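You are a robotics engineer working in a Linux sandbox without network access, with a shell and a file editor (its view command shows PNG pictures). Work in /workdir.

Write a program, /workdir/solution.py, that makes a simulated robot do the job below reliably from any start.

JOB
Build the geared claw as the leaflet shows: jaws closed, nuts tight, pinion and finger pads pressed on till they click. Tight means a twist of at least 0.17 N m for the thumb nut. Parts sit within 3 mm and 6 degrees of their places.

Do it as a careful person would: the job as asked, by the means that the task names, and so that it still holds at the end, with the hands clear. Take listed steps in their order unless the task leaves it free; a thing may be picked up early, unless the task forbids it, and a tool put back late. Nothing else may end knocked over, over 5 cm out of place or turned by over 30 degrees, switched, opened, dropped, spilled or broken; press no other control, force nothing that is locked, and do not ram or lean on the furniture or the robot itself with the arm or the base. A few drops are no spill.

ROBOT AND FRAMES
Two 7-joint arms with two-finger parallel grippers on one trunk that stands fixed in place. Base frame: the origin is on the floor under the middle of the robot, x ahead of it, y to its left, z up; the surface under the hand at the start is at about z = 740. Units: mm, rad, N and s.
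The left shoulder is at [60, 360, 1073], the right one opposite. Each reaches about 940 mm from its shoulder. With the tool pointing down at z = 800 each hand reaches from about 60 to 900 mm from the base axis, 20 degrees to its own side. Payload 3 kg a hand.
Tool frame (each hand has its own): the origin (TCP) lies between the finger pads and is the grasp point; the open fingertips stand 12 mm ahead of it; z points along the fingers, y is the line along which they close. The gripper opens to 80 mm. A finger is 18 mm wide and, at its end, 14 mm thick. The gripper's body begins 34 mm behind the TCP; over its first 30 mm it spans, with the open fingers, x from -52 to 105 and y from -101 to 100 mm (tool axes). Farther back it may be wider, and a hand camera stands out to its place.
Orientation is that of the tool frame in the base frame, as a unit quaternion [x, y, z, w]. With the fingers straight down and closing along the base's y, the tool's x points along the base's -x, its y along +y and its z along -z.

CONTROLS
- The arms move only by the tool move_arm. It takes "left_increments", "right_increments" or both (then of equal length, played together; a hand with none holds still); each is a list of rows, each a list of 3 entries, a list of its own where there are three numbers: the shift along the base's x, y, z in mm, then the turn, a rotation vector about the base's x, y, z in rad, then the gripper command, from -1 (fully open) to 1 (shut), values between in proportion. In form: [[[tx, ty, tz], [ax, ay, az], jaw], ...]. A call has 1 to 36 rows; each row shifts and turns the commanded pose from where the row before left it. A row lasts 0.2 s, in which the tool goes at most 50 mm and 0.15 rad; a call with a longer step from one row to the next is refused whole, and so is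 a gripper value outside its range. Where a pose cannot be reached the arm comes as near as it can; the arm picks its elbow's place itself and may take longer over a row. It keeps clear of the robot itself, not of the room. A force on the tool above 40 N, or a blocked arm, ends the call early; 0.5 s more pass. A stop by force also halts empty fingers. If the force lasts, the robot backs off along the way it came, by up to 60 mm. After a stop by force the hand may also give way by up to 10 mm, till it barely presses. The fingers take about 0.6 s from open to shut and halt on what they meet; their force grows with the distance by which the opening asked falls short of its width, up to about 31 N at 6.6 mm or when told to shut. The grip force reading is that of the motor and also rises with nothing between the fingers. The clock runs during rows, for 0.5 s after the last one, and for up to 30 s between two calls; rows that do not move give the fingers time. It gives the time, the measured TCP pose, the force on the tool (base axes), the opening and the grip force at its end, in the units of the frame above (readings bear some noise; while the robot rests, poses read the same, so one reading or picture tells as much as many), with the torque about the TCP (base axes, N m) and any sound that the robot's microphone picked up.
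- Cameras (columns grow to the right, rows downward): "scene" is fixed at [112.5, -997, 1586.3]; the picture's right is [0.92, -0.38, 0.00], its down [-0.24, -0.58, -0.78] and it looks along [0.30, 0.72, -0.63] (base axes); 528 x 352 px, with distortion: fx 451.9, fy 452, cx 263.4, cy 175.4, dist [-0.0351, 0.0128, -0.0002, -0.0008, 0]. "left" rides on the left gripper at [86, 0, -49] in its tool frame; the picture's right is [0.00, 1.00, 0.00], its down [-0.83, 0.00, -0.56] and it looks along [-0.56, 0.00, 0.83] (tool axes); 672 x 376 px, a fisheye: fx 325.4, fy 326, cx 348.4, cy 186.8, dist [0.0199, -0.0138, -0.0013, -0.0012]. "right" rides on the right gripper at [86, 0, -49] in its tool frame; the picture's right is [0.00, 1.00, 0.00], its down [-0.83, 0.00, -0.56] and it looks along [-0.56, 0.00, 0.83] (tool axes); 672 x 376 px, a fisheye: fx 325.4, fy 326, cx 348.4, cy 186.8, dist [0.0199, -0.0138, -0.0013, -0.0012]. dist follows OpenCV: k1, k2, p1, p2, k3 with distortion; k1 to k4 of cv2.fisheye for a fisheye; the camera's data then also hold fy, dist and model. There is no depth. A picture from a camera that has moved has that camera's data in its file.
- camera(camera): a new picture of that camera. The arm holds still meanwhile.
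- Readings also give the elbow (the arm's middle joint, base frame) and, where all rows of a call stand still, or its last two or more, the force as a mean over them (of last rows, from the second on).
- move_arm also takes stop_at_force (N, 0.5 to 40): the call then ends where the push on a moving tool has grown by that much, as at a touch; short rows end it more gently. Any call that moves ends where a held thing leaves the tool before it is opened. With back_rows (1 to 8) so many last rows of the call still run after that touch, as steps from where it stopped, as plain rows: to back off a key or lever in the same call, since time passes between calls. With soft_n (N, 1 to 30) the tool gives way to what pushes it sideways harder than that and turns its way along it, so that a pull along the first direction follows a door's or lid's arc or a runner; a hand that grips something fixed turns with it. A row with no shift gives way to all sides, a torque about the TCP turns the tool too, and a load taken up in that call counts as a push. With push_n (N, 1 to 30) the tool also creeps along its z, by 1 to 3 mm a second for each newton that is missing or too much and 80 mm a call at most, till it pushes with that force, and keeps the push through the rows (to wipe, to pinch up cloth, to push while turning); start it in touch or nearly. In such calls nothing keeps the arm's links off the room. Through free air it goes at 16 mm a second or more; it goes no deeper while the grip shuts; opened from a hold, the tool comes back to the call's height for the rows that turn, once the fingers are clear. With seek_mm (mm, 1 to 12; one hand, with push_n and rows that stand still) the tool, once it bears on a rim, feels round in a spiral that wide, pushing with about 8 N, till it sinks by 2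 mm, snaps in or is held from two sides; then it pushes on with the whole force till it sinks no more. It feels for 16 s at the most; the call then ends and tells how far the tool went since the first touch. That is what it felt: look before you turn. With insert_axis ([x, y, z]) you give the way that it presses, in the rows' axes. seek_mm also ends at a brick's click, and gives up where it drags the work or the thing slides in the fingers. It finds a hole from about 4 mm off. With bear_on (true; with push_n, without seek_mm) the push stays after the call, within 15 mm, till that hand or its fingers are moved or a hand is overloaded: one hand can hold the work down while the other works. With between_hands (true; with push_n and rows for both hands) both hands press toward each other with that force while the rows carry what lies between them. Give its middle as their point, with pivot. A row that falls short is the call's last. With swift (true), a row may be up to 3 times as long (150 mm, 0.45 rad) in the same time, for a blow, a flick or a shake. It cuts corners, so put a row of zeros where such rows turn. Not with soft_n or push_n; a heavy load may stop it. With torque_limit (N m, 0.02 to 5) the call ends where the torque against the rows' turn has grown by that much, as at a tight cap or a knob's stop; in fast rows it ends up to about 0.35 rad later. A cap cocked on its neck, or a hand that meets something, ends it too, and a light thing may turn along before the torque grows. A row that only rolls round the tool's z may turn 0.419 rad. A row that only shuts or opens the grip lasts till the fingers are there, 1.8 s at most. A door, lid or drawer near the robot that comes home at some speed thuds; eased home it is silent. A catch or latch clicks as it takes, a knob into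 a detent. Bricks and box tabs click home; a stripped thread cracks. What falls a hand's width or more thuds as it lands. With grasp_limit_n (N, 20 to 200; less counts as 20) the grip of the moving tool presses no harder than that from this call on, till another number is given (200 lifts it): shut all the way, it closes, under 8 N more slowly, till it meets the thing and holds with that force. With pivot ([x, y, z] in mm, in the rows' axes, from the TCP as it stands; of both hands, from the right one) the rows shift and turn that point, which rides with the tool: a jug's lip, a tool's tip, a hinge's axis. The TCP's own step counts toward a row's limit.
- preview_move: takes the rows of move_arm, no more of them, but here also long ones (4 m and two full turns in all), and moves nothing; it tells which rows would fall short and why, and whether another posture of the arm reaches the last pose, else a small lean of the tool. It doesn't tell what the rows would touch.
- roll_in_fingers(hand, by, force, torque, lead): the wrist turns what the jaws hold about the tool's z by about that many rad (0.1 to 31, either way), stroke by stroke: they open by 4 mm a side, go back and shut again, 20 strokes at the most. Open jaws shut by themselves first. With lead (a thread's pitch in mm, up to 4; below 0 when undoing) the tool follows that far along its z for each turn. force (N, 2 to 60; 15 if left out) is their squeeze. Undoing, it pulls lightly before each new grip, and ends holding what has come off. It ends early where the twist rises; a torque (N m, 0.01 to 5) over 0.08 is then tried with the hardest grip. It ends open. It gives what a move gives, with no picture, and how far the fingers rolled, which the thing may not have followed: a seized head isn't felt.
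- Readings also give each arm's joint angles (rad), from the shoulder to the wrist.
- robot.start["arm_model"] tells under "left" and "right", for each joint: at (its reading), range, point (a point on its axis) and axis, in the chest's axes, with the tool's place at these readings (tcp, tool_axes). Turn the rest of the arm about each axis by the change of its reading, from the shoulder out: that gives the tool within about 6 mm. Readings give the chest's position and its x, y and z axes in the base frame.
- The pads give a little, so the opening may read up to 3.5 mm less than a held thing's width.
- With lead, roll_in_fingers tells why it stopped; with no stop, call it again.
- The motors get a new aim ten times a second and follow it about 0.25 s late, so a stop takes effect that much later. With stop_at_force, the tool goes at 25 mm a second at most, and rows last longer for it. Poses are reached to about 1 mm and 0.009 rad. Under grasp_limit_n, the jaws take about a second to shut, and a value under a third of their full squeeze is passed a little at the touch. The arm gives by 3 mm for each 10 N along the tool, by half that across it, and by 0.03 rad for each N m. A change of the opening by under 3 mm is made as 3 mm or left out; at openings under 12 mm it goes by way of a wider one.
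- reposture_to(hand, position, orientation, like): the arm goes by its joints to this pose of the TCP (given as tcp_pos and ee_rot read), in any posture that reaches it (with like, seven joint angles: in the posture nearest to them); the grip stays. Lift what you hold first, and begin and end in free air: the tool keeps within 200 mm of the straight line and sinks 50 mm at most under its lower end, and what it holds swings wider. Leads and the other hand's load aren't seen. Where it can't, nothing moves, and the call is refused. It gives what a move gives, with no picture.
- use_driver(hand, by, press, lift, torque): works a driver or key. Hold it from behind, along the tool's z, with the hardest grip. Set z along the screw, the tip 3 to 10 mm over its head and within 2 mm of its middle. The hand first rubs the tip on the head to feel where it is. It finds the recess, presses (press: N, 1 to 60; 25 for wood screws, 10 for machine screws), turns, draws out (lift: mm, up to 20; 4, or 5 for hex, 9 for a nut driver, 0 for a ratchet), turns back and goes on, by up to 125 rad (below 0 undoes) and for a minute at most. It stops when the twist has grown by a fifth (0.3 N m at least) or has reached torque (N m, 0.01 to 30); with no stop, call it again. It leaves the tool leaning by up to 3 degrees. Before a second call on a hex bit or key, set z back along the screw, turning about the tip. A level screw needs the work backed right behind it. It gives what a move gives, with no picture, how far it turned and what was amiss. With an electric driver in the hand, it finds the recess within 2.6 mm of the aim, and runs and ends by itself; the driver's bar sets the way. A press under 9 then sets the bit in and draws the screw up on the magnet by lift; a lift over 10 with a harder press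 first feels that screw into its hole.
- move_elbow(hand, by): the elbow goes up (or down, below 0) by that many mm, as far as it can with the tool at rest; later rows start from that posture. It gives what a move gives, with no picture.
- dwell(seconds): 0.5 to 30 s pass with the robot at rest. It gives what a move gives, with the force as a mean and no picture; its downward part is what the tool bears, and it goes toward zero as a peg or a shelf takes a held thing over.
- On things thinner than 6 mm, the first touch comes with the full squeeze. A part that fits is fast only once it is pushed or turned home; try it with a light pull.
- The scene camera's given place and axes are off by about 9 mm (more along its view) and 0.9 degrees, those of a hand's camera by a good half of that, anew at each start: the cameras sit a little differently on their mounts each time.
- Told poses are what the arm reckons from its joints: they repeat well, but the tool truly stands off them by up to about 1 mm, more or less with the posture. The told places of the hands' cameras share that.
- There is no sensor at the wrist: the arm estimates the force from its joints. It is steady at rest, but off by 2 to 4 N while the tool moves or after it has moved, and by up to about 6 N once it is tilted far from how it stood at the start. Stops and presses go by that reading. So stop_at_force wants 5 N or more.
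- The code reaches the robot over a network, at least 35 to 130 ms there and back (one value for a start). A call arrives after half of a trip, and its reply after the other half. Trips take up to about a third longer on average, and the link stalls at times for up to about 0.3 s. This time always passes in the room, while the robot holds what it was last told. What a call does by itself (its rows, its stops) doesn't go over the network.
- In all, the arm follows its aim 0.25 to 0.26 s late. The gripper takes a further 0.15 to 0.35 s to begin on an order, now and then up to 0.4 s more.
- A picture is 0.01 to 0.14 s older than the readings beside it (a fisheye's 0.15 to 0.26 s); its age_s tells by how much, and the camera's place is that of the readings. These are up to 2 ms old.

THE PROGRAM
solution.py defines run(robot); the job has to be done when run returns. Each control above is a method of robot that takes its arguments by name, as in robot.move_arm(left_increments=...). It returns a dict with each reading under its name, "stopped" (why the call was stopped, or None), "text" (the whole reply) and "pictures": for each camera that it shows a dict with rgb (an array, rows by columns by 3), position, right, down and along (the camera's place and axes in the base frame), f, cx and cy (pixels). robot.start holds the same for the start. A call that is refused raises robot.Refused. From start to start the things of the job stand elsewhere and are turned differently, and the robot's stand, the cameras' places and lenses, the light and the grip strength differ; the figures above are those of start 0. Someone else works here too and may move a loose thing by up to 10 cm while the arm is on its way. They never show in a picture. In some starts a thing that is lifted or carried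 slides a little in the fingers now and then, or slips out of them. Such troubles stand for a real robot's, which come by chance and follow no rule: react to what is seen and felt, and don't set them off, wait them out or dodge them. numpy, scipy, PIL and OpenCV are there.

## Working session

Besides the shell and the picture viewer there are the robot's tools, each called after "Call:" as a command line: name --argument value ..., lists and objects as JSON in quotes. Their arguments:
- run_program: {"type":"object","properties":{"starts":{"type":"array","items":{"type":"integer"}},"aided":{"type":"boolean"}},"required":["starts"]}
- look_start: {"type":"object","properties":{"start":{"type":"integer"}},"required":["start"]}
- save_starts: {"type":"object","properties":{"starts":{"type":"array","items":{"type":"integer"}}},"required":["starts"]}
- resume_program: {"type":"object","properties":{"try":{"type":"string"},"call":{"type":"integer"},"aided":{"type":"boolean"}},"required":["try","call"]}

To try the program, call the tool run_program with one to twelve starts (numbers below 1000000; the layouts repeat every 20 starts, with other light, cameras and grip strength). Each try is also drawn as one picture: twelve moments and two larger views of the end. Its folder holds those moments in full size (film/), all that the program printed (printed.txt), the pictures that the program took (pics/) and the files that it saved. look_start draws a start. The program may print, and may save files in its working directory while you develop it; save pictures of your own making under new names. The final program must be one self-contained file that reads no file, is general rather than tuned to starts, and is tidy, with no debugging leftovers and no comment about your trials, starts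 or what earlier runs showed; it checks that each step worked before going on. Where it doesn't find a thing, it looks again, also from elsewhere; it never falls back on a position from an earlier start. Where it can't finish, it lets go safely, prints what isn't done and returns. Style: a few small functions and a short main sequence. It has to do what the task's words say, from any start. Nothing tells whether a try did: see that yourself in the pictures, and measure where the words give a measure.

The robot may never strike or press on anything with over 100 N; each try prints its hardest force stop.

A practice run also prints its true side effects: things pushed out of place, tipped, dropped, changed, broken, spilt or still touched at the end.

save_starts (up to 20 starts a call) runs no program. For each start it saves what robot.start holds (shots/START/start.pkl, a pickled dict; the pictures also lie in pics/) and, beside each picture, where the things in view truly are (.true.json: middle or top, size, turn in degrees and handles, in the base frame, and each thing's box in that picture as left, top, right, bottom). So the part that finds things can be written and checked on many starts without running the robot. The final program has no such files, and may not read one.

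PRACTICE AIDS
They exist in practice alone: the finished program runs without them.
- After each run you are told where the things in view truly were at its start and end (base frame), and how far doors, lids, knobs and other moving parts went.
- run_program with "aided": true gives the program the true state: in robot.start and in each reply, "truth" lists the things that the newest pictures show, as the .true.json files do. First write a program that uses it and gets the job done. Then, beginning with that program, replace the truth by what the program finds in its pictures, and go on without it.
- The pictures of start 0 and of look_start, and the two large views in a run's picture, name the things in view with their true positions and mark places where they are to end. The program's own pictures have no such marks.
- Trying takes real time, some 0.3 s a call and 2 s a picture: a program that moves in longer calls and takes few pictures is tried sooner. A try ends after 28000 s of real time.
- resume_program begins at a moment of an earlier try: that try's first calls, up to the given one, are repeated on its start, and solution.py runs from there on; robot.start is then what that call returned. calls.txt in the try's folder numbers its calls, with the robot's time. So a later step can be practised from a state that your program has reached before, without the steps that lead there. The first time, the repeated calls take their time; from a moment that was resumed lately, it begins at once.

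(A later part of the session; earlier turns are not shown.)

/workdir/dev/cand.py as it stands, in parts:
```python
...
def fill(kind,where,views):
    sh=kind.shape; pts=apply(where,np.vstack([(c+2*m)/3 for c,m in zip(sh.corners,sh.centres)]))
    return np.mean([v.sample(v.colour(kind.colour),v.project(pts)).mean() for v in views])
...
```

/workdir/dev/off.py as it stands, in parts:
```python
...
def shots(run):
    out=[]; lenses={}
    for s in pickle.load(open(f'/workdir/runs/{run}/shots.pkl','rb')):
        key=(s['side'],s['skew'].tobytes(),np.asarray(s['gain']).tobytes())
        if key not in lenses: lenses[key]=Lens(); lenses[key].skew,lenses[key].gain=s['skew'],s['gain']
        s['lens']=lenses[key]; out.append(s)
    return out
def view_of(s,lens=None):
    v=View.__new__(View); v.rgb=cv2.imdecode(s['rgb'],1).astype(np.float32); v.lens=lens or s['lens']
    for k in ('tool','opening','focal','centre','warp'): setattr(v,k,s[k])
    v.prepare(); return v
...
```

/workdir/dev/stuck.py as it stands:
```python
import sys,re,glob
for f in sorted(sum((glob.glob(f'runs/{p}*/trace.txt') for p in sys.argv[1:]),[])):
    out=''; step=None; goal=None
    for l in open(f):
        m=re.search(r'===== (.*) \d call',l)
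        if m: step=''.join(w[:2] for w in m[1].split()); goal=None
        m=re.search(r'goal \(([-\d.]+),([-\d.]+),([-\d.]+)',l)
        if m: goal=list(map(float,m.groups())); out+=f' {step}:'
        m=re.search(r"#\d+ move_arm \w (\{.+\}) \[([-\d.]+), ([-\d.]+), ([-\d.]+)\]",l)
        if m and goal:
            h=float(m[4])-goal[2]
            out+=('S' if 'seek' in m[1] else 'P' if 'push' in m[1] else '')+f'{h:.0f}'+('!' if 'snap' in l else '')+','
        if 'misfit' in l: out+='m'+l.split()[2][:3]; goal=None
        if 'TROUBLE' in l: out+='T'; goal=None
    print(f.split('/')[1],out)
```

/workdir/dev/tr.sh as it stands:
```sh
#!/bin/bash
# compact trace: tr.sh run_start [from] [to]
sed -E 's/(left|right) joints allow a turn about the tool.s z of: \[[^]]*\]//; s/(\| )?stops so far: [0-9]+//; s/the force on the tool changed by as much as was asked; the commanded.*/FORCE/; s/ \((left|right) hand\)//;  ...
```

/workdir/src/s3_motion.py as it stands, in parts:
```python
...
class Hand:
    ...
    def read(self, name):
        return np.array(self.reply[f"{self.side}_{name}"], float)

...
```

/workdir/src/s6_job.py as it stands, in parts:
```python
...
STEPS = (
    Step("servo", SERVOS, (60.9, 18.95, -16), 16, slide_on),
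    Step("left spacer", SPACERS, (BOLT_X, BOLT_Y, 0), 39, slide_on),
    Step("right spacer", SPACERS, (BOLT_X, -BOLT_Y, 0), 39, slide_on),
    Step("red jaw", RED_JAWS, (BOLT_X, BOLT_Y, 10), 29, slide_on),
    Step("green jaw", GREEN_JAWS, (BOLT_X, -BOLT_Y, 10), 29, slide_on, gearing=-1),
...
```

Call:
run_program --starts '[42,43,49,50,54,58,68,79]' --aided true

```text
start 42: the program ran to its end; ended at 1249 s after 370 calls; force stops 0; side effects: none; picture: runs/017_start42/film.png
truly, at the start (base frame, mm): micro servo middle [495.0, 149.0, 770.0], turned -101.0 degrees; bridge plate middle [355.0, -190.0, 765.0], turned -90.0 degrees; red jaw middle [496.0, 220.0, 771.0], turned -90.0 degrees; nylon spacer middle [403.0, 276.0, 759.0], turned 69.0 degrees; green jaw middle [496.0, -160.0, 771.0], turned -90.0 degrees; nylon spacer middle [524.0, 272.0, 759.0], turned 3.0 degrees; white pinion middle [325.0, -70.0, 764.0], turned -21.0 degrees; thumb nut middle [610.0, -144.0, 751.0], turned -179.0 degrees; finger pad middle [460.0, 145.0, 761.0], turned 90.0 degrees; thumb nut middle [441.0, -232.0, 760.0], turned -175.0 degrees; finger pad middle [390.0, 145.0, 761.0], turned 90.0 degrees; claw base middle [470.0, 30.0, 786.0], turned -90.0 degrees; claw project board middle [440.0, 30.0, 751.0], turned -90.0 degrees; geared claw leaflet middle [769.0, -26.0, 873.0], turned -101.0 degrees; purple t-shirt middle [918.0, -300.0, 1085.0], its own corners (two of the hem, then the upper outer ends) [[969.0, -311.0, 1052.0], [963.0, -274.0, 1051.0], [891.0, -241.0, 1051.0], [924.0, -411.0, 1057.0]], the middle of its top edge [870.0, -313.0, 1051.0], 17% lying open
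truly, at the end (base frame, mm): micro servo middle [532.0, 49.0, 778.0], turned -90.0 degrees; bridge plate middle [489.0, 30.0, 801.0], turned -90.0 degrees; red jaw middle [455.0, 54.0, 798.0], turned -90.0 degrees; green jaw middle [455.0, 6.0, 798.0], turned -91.0 degrees; white pinion middle [532.0, 54.0, 798.0], turned 62.0 degrees; thumb nut middle [489.0, 54.0, 811.0], turned -151.0 degrees; finger pad middle [403.0, 22.0, 805.0], turned 120.0 degrees; thumb nut middle [489.0, 6.0, 811.0], turned -169.0 degrees; finger pad middle [403.0, 39.0, 806.0], turned 95.0 degrees
The claw is built.

start 43: the program ran to its end; ended at 1432 s after 430 calls; force stops 0; side effects: none; picture: runs/017_start43/film.png
truly, at the start (base frame, mm): micro servo middle [781.0, 12.0, 770.0], turned 90.0 degrees; bridge plate middle [555.0, -240.0, 765.0], turned -90.0 degrees; red jaw middle [696.0, 170.0, 771.0], turned -90.0 degrees; nylon spacer middle [457.0, -9.0, 745.0], turned 39.0 degrees; green jaw middle [696.0, -210.0, 771.0], turned -90.0 degrees; nylon spacer middle [554.0, 320.0, 745.0], turned 172.0 degrees; white pinion middle [740.0, -130.0, 764.0], turned -90.0 degrees; thumb nut middle [466.0, -146.0, 752.0], turned -94.0 degrees; finger pad middle [660.0, 95.0, 761.0], turned 90.0 degrees; thumb nut middle [470.0, -207.0, 750.0], turned -96.0 degrees; finger pad middle [696.0, 101.0, 761.0], turned -167.0 degrees; claw base middle [670.0, -20.0, 786.0], turned -90.0 degrees; claw project board middle [640.0, -20.0, 751.0], turned -90.0 degrees
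truly, at the end (base frame, mm): bridge plate middle [689.0, -19.0, 801.0], turned -90.0 degrees; red jaw middle [656.0, 4.0, 798.0], turned -90.0 degrees; green jaw middle [656.0, -43.0, 798.0], turned -91.0 degrees; white pinion middle [732.0, 4.0, 798.0], turned -91.0 degrees; thumb nut middle [689.0, 4.0, 811.0], turned 59.0 degrees; finger pad middle [604.0, -10.0, 805.0], turned 0.0 degrees; thumb nut middle [690.0, -44.0, 811.0], turned 103.0 degrees; finger pad middle [604.0, -27.0, 805.0], turned -136.0 degrees
right spacer: the spacer has moved
The claw is built.

start 49: the program ran to its end; ended at 1785 s after 538 calls; force stops 0; side effects: none; picture: runs/017_start49/film.png
truly, at the start (base frame, mm): micro servo middle [551.0, 128.0, 770.0], turned 159.0 degrees; bridge plate middle [355.0, -190.0, 765.0], turned -90.0 degrees; red jaw middle [496.0, 220.0, 771.0], turned -90.0 degrees; nylon spacer middle [261.0, 138.0, 745.0], turned -46.0 degrees; green jaw middle [496.0, -160.0, 771.0], turned -90.0 degrees; nylon spacer middle [305.0, 105.0, 759.0], turned -86.0 degrees; white pinion middle [325.0, -6.0, 764.0], turned 158.0 degrees; thumb nut middle [345.0, -94.0, 760.0], turned 49.0 degrees; finger pad middle [408.0, 174.0, 761.0], turned -129.0 degrees; thumb nut middle [614.0, 132.0, 752.0], turned 87.0 degrees; finger pad middle [492.0, 129.0, 761.0], turned 59.0 degrees; claw base middle [470.0, 30.0, 786.0], turned -90.0 degrees; geared claw leaflet middle [739.0, 30.0, 873.0], turned -90.0 degrees; claw project board middle [440.0, 30.0, 751.0], turned -90.0 degrees
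truly, at the end (base frame, mm): micro servo middle [533.0, 50.0, 778.0], turned -90.0 degrees; bridge plate middle [490.0, 31.0, 801.0], turned -90.0 degrees; red jaw middle [456.0, 54.0, 798.0], turned -89.0 degrees; green jaw middle [456.0, 7.0, 798.0], turned -90.0 degrees; nylon spacer middle [490.0, 55.0, 783.0], turned -87.0 degrees; white pinion middle [533.0, 55.0, 798.0], turned -90.0 degrees; thumb nut middle [490.0, 7.0, 811.0], turned 131.0 degrees; finger pad middle [404.0, 22.0, 805.0], turned -99.0 degrees; thumb nut middle [490.0, 55.0, 811.0], turned 161.0 degrees; finger pad middle [404.0, 39.0, 805.0], turned 60.0 degrees
left thumb nut: the thumb nut has moved
right thumb nut: the left hand was stopped: stopped in row 9 (left hand): the held thing left the tool; the commanded pose is now the measured one
right thumb nut: the part was not found
right thumb nut: the part was not found
right thumb nut: the thumb nut is not where it was
The claw is built.

start 50: the program ran to its end; ended at 1287 s after 388 calls; force stops 0; side effects: none; picture: runs/017_start50/film.png
truly, at the start (base frame, mm): micro servo middle [617.0, 65.0, 770.0], turned -143.0 degrees; bridge plate middle [405.0, -290.0, 765.0], turned -90.0 degrees; red jaw middle [546.0, 120.0, 771.0], turned -90.0 degrees; nylon spacer middle [343.0, 16.0, 759.0], turned 14.0 degrees; green jaw middle [546.0, -260.0, 771.0], turned -90.0 degrees; nylon spacer middle [346.0, 57.0, 759.0], turned 67.0 degrees; white pinion middle [376.0, -109.0, 764.0], turned 89.0 degrees; thumb nut middle [316.0, -334.0, 746.0], turned 44.0 degrees; finger pad middle [633.0, -103.0, 761.0], turned 77.0 degrees; thumb nut middle [678.0, -162.0, 746.0], turned -162.0 degrees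; finger pad middle [440.0, 45.0, 761.0], turned 90.0 degrees; claw base middle [520.0, -70.0, 786.0], turned -90.0 degrees; geared claw leaflet middle [789.0, -101.0, 873.0], turned -87.0 degrees; claw project board middle [490.0, -70.0, 751.0], turned -90.0 degrees; purple t-shirt middle [968.0, -400.0, 1085.0], its own corners (two of the hem, then the upper outer ends) [[1019.0, -411.0, 1052.0], [1013.0, -374.0, 1051.0], [941.0, -341.0, 1051.0], [974.0, -512.0, 1057.0]], the middle of its top edge [919.0, -413.0, 1051.0], 17% lying open
truly, at the end (base frame, mm): bridge plate middle [539.0, -69.0, 801.0], turned -90.0 degrees; red jaw middle [505.0, -45.0, 798.0], turned -89.0 degrees; green jaw middle [505.0, -93.0, 798.0], turned -90.0 degrees; nylon spacer middle [539.0, -93.0, 783.0], turned 66.0 degrees; white pinion middle [581.0, -45.0, 798.0], turned 149.0 degrees; thumb nut middle [539.0, -93.0, 811.0], turned -97.0 degrees; finger pad middle [453.0, -78.0, 805.0], turned 166.0 degrees; thumb nut middle [539.0, -45.0, 811.0], turned 133.0 degrees; finger pad middle [453.0, -61.0, 805.0], turned 122.0 degrees
The claw is built.

start 54: the program ran to its end; ended at 1502 s after 470 calls; force stops 0; side effects: none; picture: runs/017_start54/film.png
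truly, at the start (base frame, mm): micro servo middle [401.0, 125.0, 770.0], turned -170.0 degrees; bridge plate middle [355.0, -240.0, 765.0], turned -90.0 degrees; red jaw middle [496.0, 170.0, 771.0], turned -90.0 degrees; nylon spacer middle [405.0, 181.0, 759.0], turned -142.0 degrees; green jaw middle [496.0, -210.0, 771.0], turned -90.0 degrees; nylon spacer middle [292.0, 298.0, 752.0], turned 149.0 degrees; white pinion middle [511.0, -115.0, 764.0], turned -98.0 degrees; thumb nut middle [629.0, -170.0, 746.0], turned 112.0 degrees; finger pad middle [396.0, 92.0, 761.0], turned -134.0 degrees; thumb nut middle [313.0, -86.0, 760.0], turned -79.0 degrees; finger pad middle [504.0, 74.0, 761.0], turned 125.0 degrees; claw base middle [470.0, -20.0, 786.0], turned -90.0 degrees; orange t-shirt middle [912.0, 401.0, 1085.0], its own corners (two of the hem, then the upper outer ends) [[885.0, 443.0, 1051.0], [922.0, 404.0, 1051.0], [888.0, 292.0, 1051.0], [878.0, 370.0, 1051.0]], the middle of its top edge [897.0, 379.0, 1120.0], 16% lying open; claw project board middle [440.0, -20.0, 751.0], turned -90.0 degrees; geared claw leaflet middle [765.0, -74.0, 873.0], turned -94.0 degrees; purple t-shirt middle [918.0, -350.0, 1085.0], its own corners (two of the hem, then the upper outer ends) [[969.0, -361.0, 1052.0], [963.0, -324.0, 1051.0], [891.0, -291.0, 1051.0], [924.0, -461.0, 1057.0]], the middle of its top edge [870.0, -363.0, 1051.0], 17% lying open
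truly, at the end (base frame, mm): micro servo middle [532.0, 1.0, 778.0], turned -90.0 degrees; bridge plate middle [489.0, -19.0, 801.0], turned -90.0 degrees; red jaw middle [455.0, 5.0, 798.0], turned -90.0 degrees; green jaw middle [456.0, -43.0, 798.0], turned -90.0 degrees; white pinion middle [532.0, 6.0, 798.0], turned -119.0 degrees; thumb nut middle [489.0, -43.0, 811.0], turned 84.0 degrees; finger pad middle [403.0, -10.0, 805.0], turned -134.0 degrees; thumb nut middle [489.0, 5.0, 811.0], turned -75.0 degrees; finger pad middle [404.0, -28.0, 805.0], turned 95.0 degrees
right thumb nut: the left hand was stopped: stopped in row 5 (left hand): the held thing left the tool; the commanded pose is now the measured one
The claw is built.

start 58: the program ran to its end; ended at 1143 s after 346 calls; force stops 0; side effects: none; picture: runs/017_start58/film.png
truly, at the start (base frame, mm): micro servo middle [536.0, 155.0, 770.0], turned -157.0 degrees; bridge plate middle [405.0, -190.0, 765.0], turned -90.0 degrees; red jaw middle [546.0, 220.0, 771.0], turned -90.0 degrees; nylon spacer middle [624.0, 275.0, 759.0], turned 126.0 degrees; green jaw middle [546.0, -160.0, 771.0], turned -90.0 degrees; nylon spacer middle [402.0, 150.0, 759.0], turned 154.0 degrees; white pinion middle [590.0, -80.0, 764.0], turned -90.0 degrees; thumb nut middle [321.0, 162.0, 751.0], turned 64.0 degrees; finger pad middle [488.0, 141.0, 761.0], turned 164.0 degrees; thumb nut middle [339.0, -234.0, 760.0], turned -20.0 degrees; finger pad middle [631.0, 96.0, 761.0], turned -3.0 degrees; claw base middle [520.0, 30.0, 786.0], turned -90.0 degrees; claw project board middle [490.0, 30.0, 751.0], turned -90.0 degrees; geared claw leaflet middle [829.0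, 44.0, 873.0], turned -78.0 degrees; purple t-shirt middle [968.0, -300.0, 1085.0], its own corners (two of the hem, then the upper outer ends) [[1019.0, -311.0, 1052.0], [1013.0, -274.0, 1051.0], [941.0, -241.0, 1051.0], [974.0, -412.0, 1057.0]], the middle of its top edge [919.0, -313.0, 1051.0], 17% lying open
truly, at the end (base frame, mm): micro servo middle [581.0, 50.0, 778.0], turned -89.0 degrees; bridge plate middle [539.0, 30.0, 801.0], turned -90.0 degrees; red jaw middle [505.0, 54.0, 798.0], turned -89.0 degrees; green jaw middle [505.0, 7.0, 798.0], turned -90.0 degrees; white pinion middle [581.0, 55.0, 798.0], turned -120.0 degrees; thumb nut middle [539.0, 54.0, 811.0], turned 100.0 degrees; finger pad middle [453.0, 39.0, 805.0], turned 165.0 degrees; thumb nut middle [539.0, 6.0, 811.0], turned -17.0 degrees; finger pad middle [454.0, 22.0, 805.0], turned 27.0 degrees
The claw is built.

start 68: the program ran to its end; ended at 1264 s after 383 calls; force stops 0; side effects: none; picture: runs/017_start68/film.png
truly, at the start (base frame, mm): micro servo middle [479.0, 133.0, 770.0], turned -138.0 degrees; bridge plate middle [405.0, -190.0, 765.0], turned -90.0 degrees; red jaw middle [546.0, 220.0, 771.0], turned -90.0 degrees; nylon spacer middle [680.0, 168.0, 745.0], turned -163.0 degrees; green jaw middle [546.0, -160.0, 771.0], turned -90.0 degrees; nylon spacer middle [552.0, 288.0, 759.0], turned 176.0 degrees; white pinion middle [590.0, -80.0, 764.0], turned -90.0 degrees; thumb nut middle [644.0, 55.0, 760.0], turned 129.0 degrees; finger pad middle [625.0, -24.0, 761.0], turned -26.0 degrees; thumb nut middle [321.0, 2.0, 750.0], turned -67.0 degrees; finger pad middle [453.0, 179.0, 761.0], turned 96.0 degrees;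 geared claw leaflet middle [823.0, -22.0, 873.0], turned -100.0 degrees; purple t-shirt middle [968.0, -300.0, 1085.0], its own corners (two of the hem, then the upper outer ends) [[1019.0, -311.0, 1052.0], [1013.0, -274.0, 1051.0], [941.0, -241.0, 1051.0], [974.0, -412.0, 1057.0]], the middle of its top edge [919.0, -313.0, 1051.0], 17% lying open; claw base middle [520.0, 30.0, 786.0], turned -90.0 degrees; claw project board middle [490.0, 30.0, 751.0], turned -90.0 degrees; orange t-shirt middle [962.0, 451.0, 1085.0], its own corners (two of the hem, then the upper outer ends) [[935.0, 493.0, 1051.0], [972.0, 454.0, 1051.0], [938.0, 342.0, 1051.0], [928.0, 420.0, 1051.0]], the middle of its top edge [947.0, 429.0, 1120.0], 16% lying open
truly, at the end (base frame, mm): micro servo middle [581.0, 49.0, 778.0], turned -90.0 degrees; bridge plate middle [538.0, 30.0, 801.0], turned -90.0 degrees; red jaw middle [504.0, 53.0, 798.0], turned -89.0 degrees; green jaw middle [505.0, 5.0, 798.0], turned -90.0 degrees; white pinion middle [581.0, 54.0, 798.0], turned -148.0 degrees; thumb nut middle [538.0, 54.0, 811.0], turned 166.0 degrees; finger pad middle [453.0, 20.0, 805.0], turned -116.0 degrees; thumb nut middle [539.0, 6.0, 811.0], turned 20.0 degrees; finger pad middle [452.0, 38.0, 805.0], turned 131.0 degrees
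pinion: the grip on the pinion is not right
The claw is built.

start 79: the program ran to its end; ended at 1136 s after 344 calls; force stops 2, the hardest at 40 N; side effects: none; picture: runs/017_start79/film.png
truly, at the start (base frame, mm): micro servo middle [509.0, 79.0, 770.0], turned -153.0 degrees; bridge plate middle [355.0, -240.0, 765.0], turned -90.0 degrees; red jaw middle [496.0, 170.0, 771.0], turned -90.0 degrees; nylon spacer middle [265.0, 192.0, 745.0], turned 1.0 degrees; green jaw middle [496.0, -210.0, 771.0], turned -90.0 degrees; nylon spacer middle [334.0, 240.0, 759.0], turned -12.0 degrees; white pinion middle [497.0, -111.0, 764.0], turned -89.0 degrees; thumb nut middle [266.0, 38.0, 752.0], turned -104.0 degrees; finger pad middle [582.0, 110.0, 761.0], turned -63.0 degrees; thumb nut middle [289.0, -109.0, 760.0], turned 129.0 degrees; finger pad middle [450.0, 115.0, 761.0], turned 131.0 degrees; orange t-shirt middle [912.0, 401.0, 1085.0], its own corners (two of the hem, then the upper outer ends) [[885.0, 443.0, 1051.0], [922.0, 404.0, 1051.0], [888.0, 292.0, 1051.0], [878.0, 370.0, 1051.0]], the middle of its top edge [897.0, 379.0, 1120.0], 16% lying open; claw base middle [470.0, -20.0, 786.0], turned -90.0 degrees; claw project board middle [440.0, -20.0, 751.0], turned -90.0 degrees; geared claw leaflet middle [755.0, -64.0, 873.0], turned -80.0 degrees; purple t-shirt middle [918.0, -350.0, 1085.0], its own corners (two of the hem, then the upper outer ends) [[969.0, -361.0, 1052.0], [963.0, -324.0, 1051.0], [891.0, -291.0, 1051.0], [924.0, -461.0, 1057.0]], the middle of its top edge [870.0, -363.0, 1051.0], 17% lying open
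truly, at the end (base frame, mm): micro servo middle [531.0, -1.0, 778.0], turned -90.0 degrees; bridge plate middle [488.0, -20.0, 801.0], turned -90.0 degrees; red jaw middle [454.0, 3.0, 798.0], turned -89.0 degrees; green jaw middle [455.0, -44.0, 798.0], turned -90.0 degrees; white pinion middle [531.0, 4.0, 798.0], turned -149.0 degrees; thumb nut middle [488.0, 4.0, 811.0], turned -166.0 degrees; finger pad middle [403.0, -30.0, 805.0], turned -123.0 degrees; thumb nut middle [488.0, -44.0, 811.0], turned 130.0 degrees; finger pad middle [402.0, -13.0, 805.0], turned 159.0 degrees
The claw is built.
```

```bash
cd /workdir; tail -qn1 runs/017_*/trace.txt; python3 dev/stuck.py 017; grep -n -B6 -A3 -iE "overload|40 N|blocked|above" runs/017_start79/trace.txt | cut -c1-330; python3 - <<'EOF'
import pstats,glob
s=pstats.Stats(*glob.glob('runs/017_*/prof')); r=sorted(s.stats.items(),key=lambda x:-x[1][3])[:45]
print('; '.join(f"{k[2][:22]} {v[3]/8:.0f}({v[2]/8:.0f})" for k,v in r))
EOF
```

```text
[1249] cpu 160.774333197 maxrss 256
[1432] cpu 280.657685177 maxrss 258
[1784] cpu 576.982518527 maxrss 270
[1287] cpu 175.848951356 maxrss 252
[1502] cpu 217.806657498 maxrss 255
[1143] cpu 140.455166911 maxrss 256
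[1264] cpu 166.548419109 maxrss 257
[1136] cpu 142.453240687 maxrss 253
017_start42  se:-1,m1.0 lesp:0,m0.6 risp:21,20,S1,m0.9 reja:10,10,S1,m0.6 grja:11,10,S0,m1.0 br:0,m0.5 lethnu: lethnu:-1,m1.1 rithnu: rithnu:-1,m1.0 pi:2,P1,P0!,m1.6 refipa:1,P1,P0!,m2.2 grfipa:9,0,P-1!,m1.3
017_start43  se:-0,m0.5 lesp:1,m0.6T risp:21,0,m0.7 reja:1,m0.7 grja:1,m0.8 br:18,0,m0.3 lethnu: lethnu:-0,m0.2 rithnu: rithnu:-1,m0.3 pi:6,2,P1,P0!,m0.4 refipa:10,9,P-0!,m1.1 grfipa:9,9,P9,S-0!,m1.0
017_start49  se:0,m1.0 lesp:1,m0.8 risp:0,m0.4 reja:1,0,m0.8 grja:10,0,m0.6 br:1,m0.7T lethnu: lethnu:-1,m0.5TTTT rithnu: rithnu:-1,m0.8 pi:2,P1,P0!,m1.3 refipa:8,8,P8,S4,P-2!,m0.9 grfipa:1,P-1!,m1.7
017_start50  se:15,15,S-1,m1.4 lesp:0,m0.4 risp:0,m0.3 reja:10,1,m0.7 grja:11,10,S1,m0.5 br:0,m0.7 lethnu: lethnu:-1,m0.4 rithnu: rithnu:-1,m0.4 pi:1,P0!,m0.9 refipa:9,0,P-1!,m1.3 grfipa:10,9,P9,S-0!,m1.1
017_start54  se:0,m1.0 lesp:22,22,S2,m0.5 risp:1,m1.0 reja:10,10,S0,m1.1 grja:10,10,S0,m0.4 br:1,m0.5 lethnu: lethnu:6,-0,m0.3T rithnu: rithnu:-1,m0.4 pi:6,2,2,P2,P0!,m0.9 refipa:1,P0!,m1.1 grfipa:1,P-1!,m1.2
017_start58  se:0,m0.8 lesp:1,m0.5 risp:1,m0.7 reja:12,11,S1,m0.6 grja:10,10,S-0,m0.5 br:0,m0.8 lethnu: lethnu:-1,m1.0 rithnu: rithnu:-0,m0.6 pi:7,2,2,P2,P1!,m0.8 refipa:10,9,P-0!,m1.0 grfipa:9,9,P8,S-1!,m0.8
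017_start68  se:-1,m0.7 lesp:0,m0.6 risp:0,m0.4 reja:0,m0.4 grja:1,1,m0.6 br:0,m0.6 lethnu: lethnu:-1,m0.3 rithnu: rithnu:-1,m0.5T pi:5,5,P5,S-0!,m0.6 refipa:9,9,P9,S-1!,m1.3 grfipa:-0,P-2!,m1.1
017_start79  se:0,m0.9 lesp:1,0,m0.9 risp:1,1,m0.3 reja:10,1,m0.4 grja:1,m0.5 br:0,m0.4 lethnu: lethnu:-1,m0.3 rithnu: rithnu:-1,m0.6 pi:2,1,P1,P0!,m1.3 refipa:9,9,P9,S-1!,m1.3 grfipa:9,9,P-1!,m1.3
53-[318] check_load d[ 0.12  0.1  -0.12] rot[-0.    0.04 -0.01] m0.60 cpu0
54-[332] follow_claw (470.4,-19.0,777.7|y0.0,l0.0) ser(60.7,19.0,-16.0|y-1.5,l0.0) cpu0
55-[332] misfit 0.47 cpu1
56-[332] ===== green jaw 0 call 137
57-[347] examine 2 views (529.9,-209.5,762.0|y0.1,l0.0) q0.69 cpu3
58-[347] make_plan right seats=True pick(497.9,-216.1,774.0|[12.  0.  0.]) e0.41 place(457.0,-49.6,799.7|[12.  0.  0.]) e0.49 grip[0.  0.  7.5] lean>0 cpu0
59:[360]   #147 move_arm r {'stop_at_force': 7} [497.6, -215.8, 774.5] F [-0.5, 0.5, 1.3] w 25.1 stopped in row 8 (right hand): the force on the tool passed its limit at 40 N (the readings are from after the stop); the commanded pose is now the measured one
60-[364] pick_up refit [-0.13  0.02  0.06] w15.1 held[-32.8    0.03  12.41] cpu0
61-[366] check_load d[ 0.38  0.59 -0.68] rot[-0.   -0.18 -0.02] m0.65 cpu0
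62-[366] follow_claw (470.1,-18.4,778.0|y-0.3,l0.0) ser(60.7,19.0,-16.0|y-1.5,l0.0) red(19.1,24.1,10.0|y-0.3,l0.0) cpu0
--
116-[942] misfit 0.65 cpu0
117-[952] follow_claw (469.3,-19.7,777.7|y-0.7,l0.0) ser(60.4,19.3,-16.0|y-0.2,l0.0) red(18.6,23.8,10.0|y0.1,l0.0) gre(18.4,-24.3,10.0|y0.0,l0.0) cpu1
118-[952] ===== pinion 0 call 264
119-[968] examine 2 views (496.7,-110.4,753.8|y1.2,l0.0) q0.63 cpu1
120-[968] make_plan right seats=True pick(496.7,-110.4,775.8|[106.  -0.   0.]) e0.23 place(530.0,4.1,809.7|[44. -0.  0.]) e0.27 grip[-0. -0.  7.] lean>0 cpu1
121-[978]   #274 move_arm r {'stop_at_force': 7} [497.0, -109.7, 775.3] F [1.6, -1.5, 2.0] w 23.5 
122:[979]   #275 move_arm r {} [496.9, -109.8, 775.2] F [0.3, -0.5, 1.8] w 12.9 stopped in row 1 (right hand): the force on the tool passed its limit at 40 N (the readings are from after the stop); the commanded pose is now the measured one
123-[981] pick_up refit [ 0.03 -0.03  0.06] w12.9 held[ 0.66 -0.   21.49] cpu0
124-[985] check_load d[-0.14  0.41 -0.07] rot[-0.   -0.11  0.03] m0.65 cpu0
125-[985] follow_claw (469.7,-19.4,777.8|y-0.5,l0.0) ser(60.3,19.3,-16.0|y0.1,l0.0) red(18.5,24.4,10.0|y-0.2,l0.0) gre(18.3,-24.0,10.0|y-0.2,l0.0) cpu1
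run 232(0); g 227(0); mount 164(0); recognise 142(0); search 117(1); survey 109(0); attempt 104(0); bring_to_seat 98(0); correlate 79(1); <matchTemplate> 75(75); trace 72(2); take_stock 61(0); hides 53(12); examine 48(0); fit 32(0); support 24(0); make_plan 22(0); match 20(0); look_at_claw 19(0); <built-in method built 18(0); follow_claw 18(0); cross 18(6); seen_from 17(1); <lambda> 15(0); <method 'reduce' of 'n 14(14); seating_plans 14(0); project 13(5); close_views 12(0); route 12(0); put_on 12(0); strain 12(4); effort 12(0); travel 11(0); moveaxis 11(3); norm 10(4); colour 9(3); <built-in method built 9(0); sightings 7(0); <built-in method built 7(0); blobs 7(0); awkward 7(0); isin 7(0); normalize_axis_tuple 7(4); look 7(0); misfit 7(0)
```

```bash
cd /workdir; W=260 dev/tr.sh 017_start49 780 1420 | grep -v follow_claw; W=200 dev/tr.sh 017_start68 0 2000 | grep -B5 -A1 TROUBLE
```

```text
[807] #274 roll_in_fingers r {'by': 31,'lead': 1,'torque': 0.3,'force': 15} [489.8,53.6,821.9] F [0.9,1.2,-0.9] w 35.7 fingers rolled: 15.708 | strokes: 6
[850] #275 roll_in_fingers r {'by': 31,'lead': 1,'torque': 0.3,'force': 15} [489.8,53.3,821.9] F [2.1,3.1,-0.2] w 35.7 fingers rolled: 3.787 | strokes: 5 | stopped: the twist at the wrist rose to the torque asked for
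[861] misfit 0.55
[861] ===== right thumb nut 0 call 281
[870] examine 2 views (345.2,-94.0,754.3|y0.0,l0.0) q0.79
[879] make_plan left seats=True pick(345.2,-94.0,769.8|[-90. 0. 0.]) e0.10 place(489.6,6.1,820.2|[-89. -0. 0.]) e0.03 grip[0. 0. 7.] lean>0
[892] pick_up refit [-0.6 0.25 -0.08] w24.1 held[ 0.55 0. 14.68]
[895] #294 l {} [490.2,5.6,846.0] F [0.0,-0.3,-0.7] w 0.0 stopped in row 9: the held thing left the tool; the commanded pose is now the measured one
[895] TROUBLE the left hand was stopped: stopped in row 9: the held thing left the tool; the commanded pose is now the measured one
[909] #301 reposture_to r {} [435.5,29.5,928.0] F [1.4,1.6,-0.6] w 79.6
[950] survey pin(325.3,-6.3,754.3|y8.0,l0.0) fin(491.4,128.6,753.8|y-0.0,l0.0) fin(407.6,173.5,753.9|y-0.0,l0.0) leaflet(644.2,-26.1,740.0|y0.8,l27.0) cpu88
[950] ===== right thumb nut 1 call 320
[950] TROUBLE the part was not found
[1032] survey pin(325.0,-6.3,754.3|y-82.0,l0.0) fin(407.4,173.5,754.0|y-0.0,l0.0) fin(492.9,130.0,753.6|y44.6,l6.5) leaflet(644.2,-26.1,740.0|y0.8,l27.0) cpu78
[1032] ===== right thumb nut 2 call 344
[1032] TROUBLE the part was not found
[1114] survey pin(324.7,-6.4,754.5|y8.2,l0.0) thu(487.3,128.8,754.0|y-108.0,l15.6) fin(407.4,173.6,753.4|y0.0,l0.0) fin(676.7,179.9,779.7|y14.6,l61.7) leaflet(644.2,-26.1,740.0|y0.8,l27.0) cpu89
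[1114] ===== right thumb nut 3 call 368
[1160] #374 reposture_to l {} [534.3,156.3,928.1] F [-0.8,0.4,-0.6] w 79.2
[1178] TROUBLE the thumb nut is not where it was
[1239] survey pin(325.1,-6.2,754.3|y-82.0,l0.0) thu(494.2,23.8,808.4|y34.9,l39.0) fin(491.3,128.6,753.3|y-0.0,l0.0) fin(407.6,173.4,753.3|y0.0,l0.0) leaflet(644.2,-26.1,740.0|y0.8,l27.0) cpu85
[1239] ===== right thumb nut 4 call 402
[1301] #410 reposture_to l {} [496.1,20.0,927.2] F [-1.6,-0.6,-1.1] w 79.2
[1306] examine 4 views (490.1,12.1,815.6|y-80.3,l90.0) q0.49 cpu21
[1320] make_plan right seats=False pick(487.7,26.6,820.7|[100. 50. -0.]) e0.57 place(392.6,-113.9,769.8|[120. -34. -0.]) e0.59 grip[-0. 0. 8.] lean>6
[1334] pick_up refit [0.57 0.22 0.25] w22.4 held[ 5.4 0. 14.77]
[1348] #426 reposture_to r {} [392.6,-114.3,928.2] F [1.6,1.4,-0.4] w 79.9
[1358] examine 2 views (391.7,-111.9,754.2|y-0.0,l0.0) q0.78
[1368] make_plan left seats=True pick(391.7,-111.9,769.7|[-120. 0. -0.]) e0.14 place(489.6,6.1,820.2|[-59. 0. 0.]) e0.17 grip[0. 0. 7.] lean>0
[1381] pick_up refit [-0.13 0.07 0.03] w23.8 held[-0.18 0. 14.96]
[1385] check_load d[-0.13 -0.01 -0.01] rot[0. 0.12 0. ] m0.70
[1388] goal (489.2,6.5,819.0|[-59. -0. -0.]) at (489.0,6.0,835.9|[-59. -0. -0.])
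[1388] goal (489.2,6.5,826.0|[-59. -0. -0.]) at (489.0,6.0,835.9|[-59. -0. -0.])
[1390] #442 l {'saf': 7} [489.3,6.4,825.1] F [-0.7,0.0,0.1] w 23.8 stopped in row 4: FORCE
[934] follow_claw (520.3,30.4,778.6|y0.8,l0.0) ser(60.6,19.2,-16.0|y-0.2,l0.0) red(18.5,23.9,10.0|y0.1,l0.0) gre(18.4,-24.2,10.0|y-1.0,l0.0)
[956] follow_claw (520.3,30.4,778.9|y0.7,l0.0) ser(60.6,19.2,-16.0|y-0.4,l0.0) red(18.1,24.1,10.0|y0.4,l0.0) gre(18.3,-24.0,10.0|y-1.0,l0.0)
[956] ===== pinion 0 call 260
[971] examine 2 views (589.8,-80.0,753.6|y-0.1,l0.0) q0.60
[971] make_plan right seats=True pick(589.8,-80.0,775.6|[60. -0. -0.]) e0.21 place(580.6,55.6,810.9|[150. 0. 0.]) e0.47 grip[-0. -0. 7.] lean>0
[983] TROUBLE the grip on the pinion is not right
[1030] survey pin(509.5,-69.5,754.3|y30.2,l0.0) fin(452.6,179.2,754.5|y0.0,l0.0) fin(625.0,-23.9,752.1|y0.0,l0.0) leaflet(724.5,-9.6,740.3|y-10.5,l27.0) cpu18
```

```bash
cd /workdir; grep -E "^(14[5-9]|27[2-6]) " runs/017_start79/joints.txt | cut -c1-200; grep -E "#14[78]|#27[456]" runs/017_start79/trace.txt | cut -c1-300; grep -c "passed its limit" runs/01[4567]*/trace.txt | grep -v ":0"; grep -h "calibrate" runs/017_start79/trace.txt
```

```text
146 357.3 move_arm r [498.3, -216.2, 800.3] [0.476, 0.321, -0.136, 2.508, 0.138, 0.321, 0.014] [223.0, -289.2, 1347.2] 25.1 [0.8, 0.1, 1.2]
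147 359.7 move_arm r [497.6, -215.8, 774.5] [0.454, 0.398, -0.106, 2.492, 0.164, 0.26, -0.005] [241.8, -281.0, 1331.8] 25.1 [-0.5, 0.5, 1.3]
148 361.6 move_arm r [497.6, -215.9, 774.5] [0.454, 0.398, -0.106, 2.492, 0.164, 0.26, -0.005] [241.8, -281.0, 1331.8] 15.1 [-0.5, 0.3, 0.4]
149 363.6 move_arm r [497.2, -216.2, 864.4] [0.501, 0.134, -0.176, 2.532, 0.054, 0.48, 0.077] [175.1, -314.1, 1375.0] 15.1 [-0.2, -0.1, -0.2]
273 975.9 move_arm r [496.6, -111.0, 802.0] [0.576, 0.386, -0.051, 2.377, 0.061, 0.375, -1.388] [226.1, -256.9, 1335.0] 23.5 [2.3, 0.1, 1.6]
274 978.2 move_arm r [497.0, -109.7, 775.3] [0.572, 0.461, -0.044, 2.353, 0.061, 0.333, -1.375] [242.1, -246.9, 1319.0] 23.5 [1.6, -1.5, 2.0]
275 979.3 move_arm r [496.9, -109.8, 775.2] [0.572, 0.461, -0.044, 2.353, 0.063, 0.333, -1.375] [242.1, -246.9, 1319.0] 12.9 [0.3, -0.5, 1.8]
276 981.4 move_arm r [496.9, -110.0, 865.3] [0.574, 0.227, -0.052, 2.386, 0.024, 0.532, -1.349] [188.9, -280.9, 1362.0] 12.9 [0.9, -1.4, 0.1]
[360]   #147 move_arm r {'stop_at_force': 7} [497.6, -215.8, 774.5] F [-0.5, 0.5, 1.3] w 25.1 stopped in row 8 (right hand): the force on the tool passed its limit at 40 N (the readings are from after the stop); the commanded pose is now the measured one
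[978]   #274 move_arm r {'stop_at_force': 7} [497.0, -109.7, 775.3] F [1.6, -1.5, 2.0] w 23.5 
[979]   #275 move_arm r {} [496.9, -109.8, 775.2] F [0.3, -0.5, 1.8] w 12.9 stopped in row 1 (right hand): the force on the tool passed its limit at 40 N (the readings are from after the stop); the commanded pose is now the measured one
runs/014_start7/trace.txt:2
runs/017_start79/trace.txt:2
[53] calibrate right 9 (470.5,-19.4,778.1|y0.1,l0.0) [2.08 6.31 5.53] m0.73 cpu3
[99] calibrate left 9 (469.5,-20.0,777.5|y0.0,l0.0) [-6.54 -0.47 -3.9 ] m0.72 cpu3
```

View /workdir/runs/017_start79/film.png

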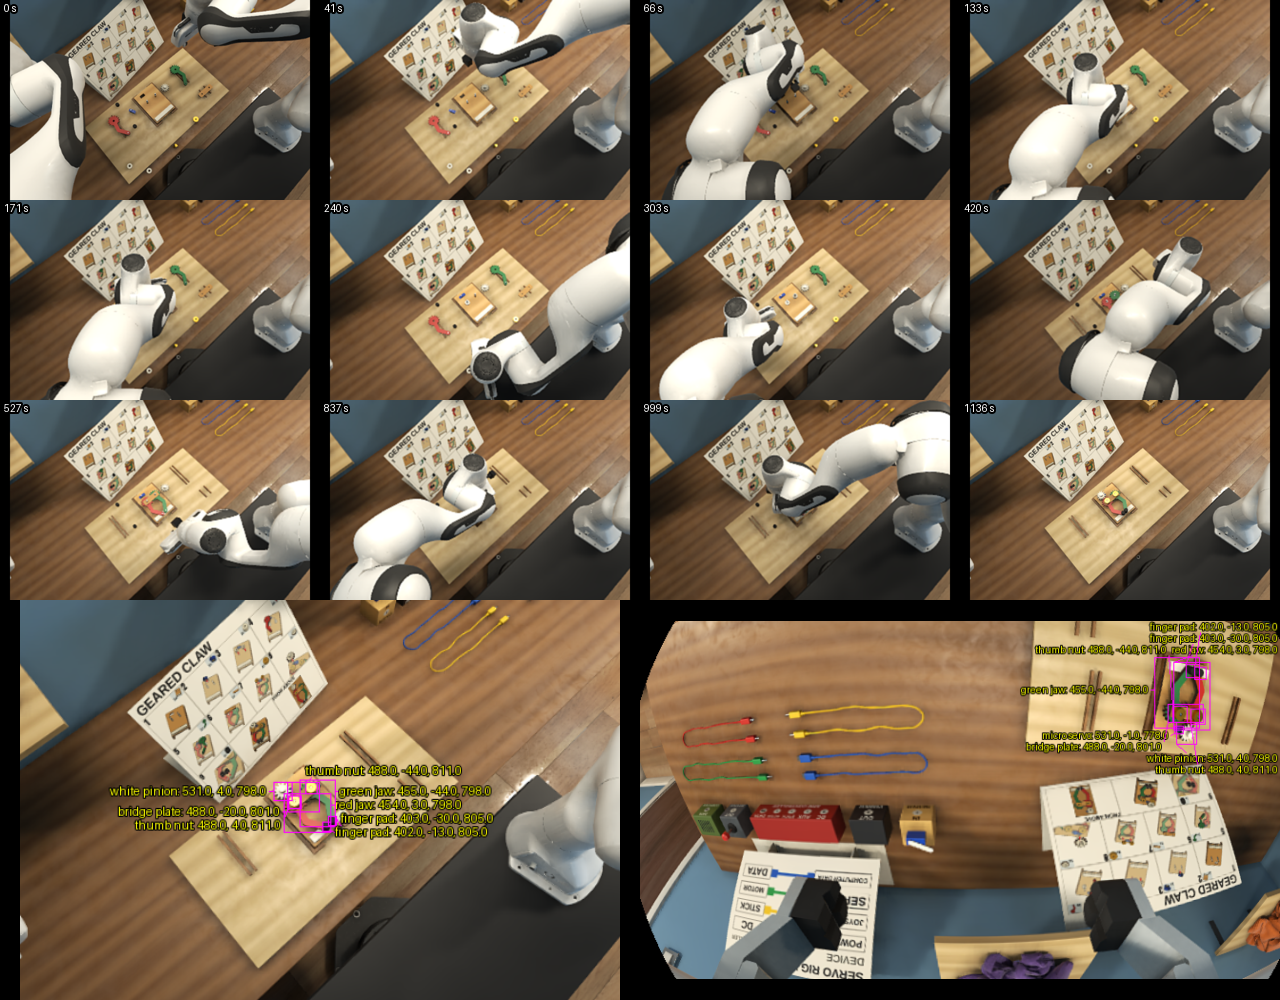

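```bash
cd /workdir; grep -ho "heard: [a-z ,]*" runs/01[4-7]*/trace.txt | sort | uniq -c; grep -h "roll_in" runs/01[67]*/trace.txt | sed -E 's/.*rolled: ([0-9.]+) \| strokes: ([0-9]+)(.*)/\1 \3/' | awk '{s+=$1; if($0~/stopped/){printf "%.0f ", s; s=0}}'; echo; grep -ho "stopped[^|]*" runs/01[4-7]*/trace.txt | sed -E 's/row [0-9]+//; s/\((left|right) hand\)//' | cut -c1-130 | sort | uniq -c; cat > /tmp/b.py <<'EOF'
src=open('/workdir/dev/cand.py').read().split("if __name__")[0]; exec(src)
from collections import defaultdict
D=defaultdict(list)
for run in sorted(glob.glob('runs/017*/shots.pkl')):
    A=shots(run.split('/')[1])
    for i,s in enumerate(A):
        if s['tag']=='pick_up':
            kind=[st.kind for st in STEPS if st.name==s['step']][0]
            T=min((w for n,w in s['parts'] if n==kind.name),key=lambda w:np.linalg.norm((w-s['tool'])[:2,3]))
            D[kind.name].append(fill(kind,T,[view_of(x) for x in A[i-2:i]]))
for k,v in D.items(): print(k,np.sort(v)[:6])
EOF
python3 /tmp/b.py
```

```text
      1 heard: pop
     25 heard: snap
      7 heard: snap 
      1 heard: thud 
39 38 38 38 39 38 38 37 38 38 38 38 39 39 41 40 38 38 38 43 38 38 
     40 stopped in  : it sank and bears again, or is held from two sides; the commanded pose is now the measured one
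    206 stopped in  : the force on the tool changed by as much as was asked; the commanded pose now lies on the row's line, as far along a
      4 stopped in  : the force on the tool passed its limit at 40 N (the readings are from after the stop); the commanded pose is now the
      5 stopped in  : the held thing left the tool; the commanded pose is now the measured one
      5 stopped: stopped in  : the held thing left the tool; the commanded pose is now the measured one
     26 stopped: the twist at the wrist rose to the torque asked for
servo [0.28 0.29 0.32 0.32 0.33 0.33]
spacer [0.31 0.33 0.33 0.4  0.41 0.41]
red jaw [0.82 0.84 0.84 0.85 0.85 0.85]
green jaw [0.75 0.8  0.85 0.85 0.88 0.88]
bridge [0.89 0.94 0.97 1.   1.   1.  ]
thumb nut [0.5  0.51 0.52 0.53 0.55 0.63]
pinion [0.62 0.67 0.79 0.8  0.81 0.82]
finger pad [0.98 0.99 0.99 1.   1.   1.  ]
```

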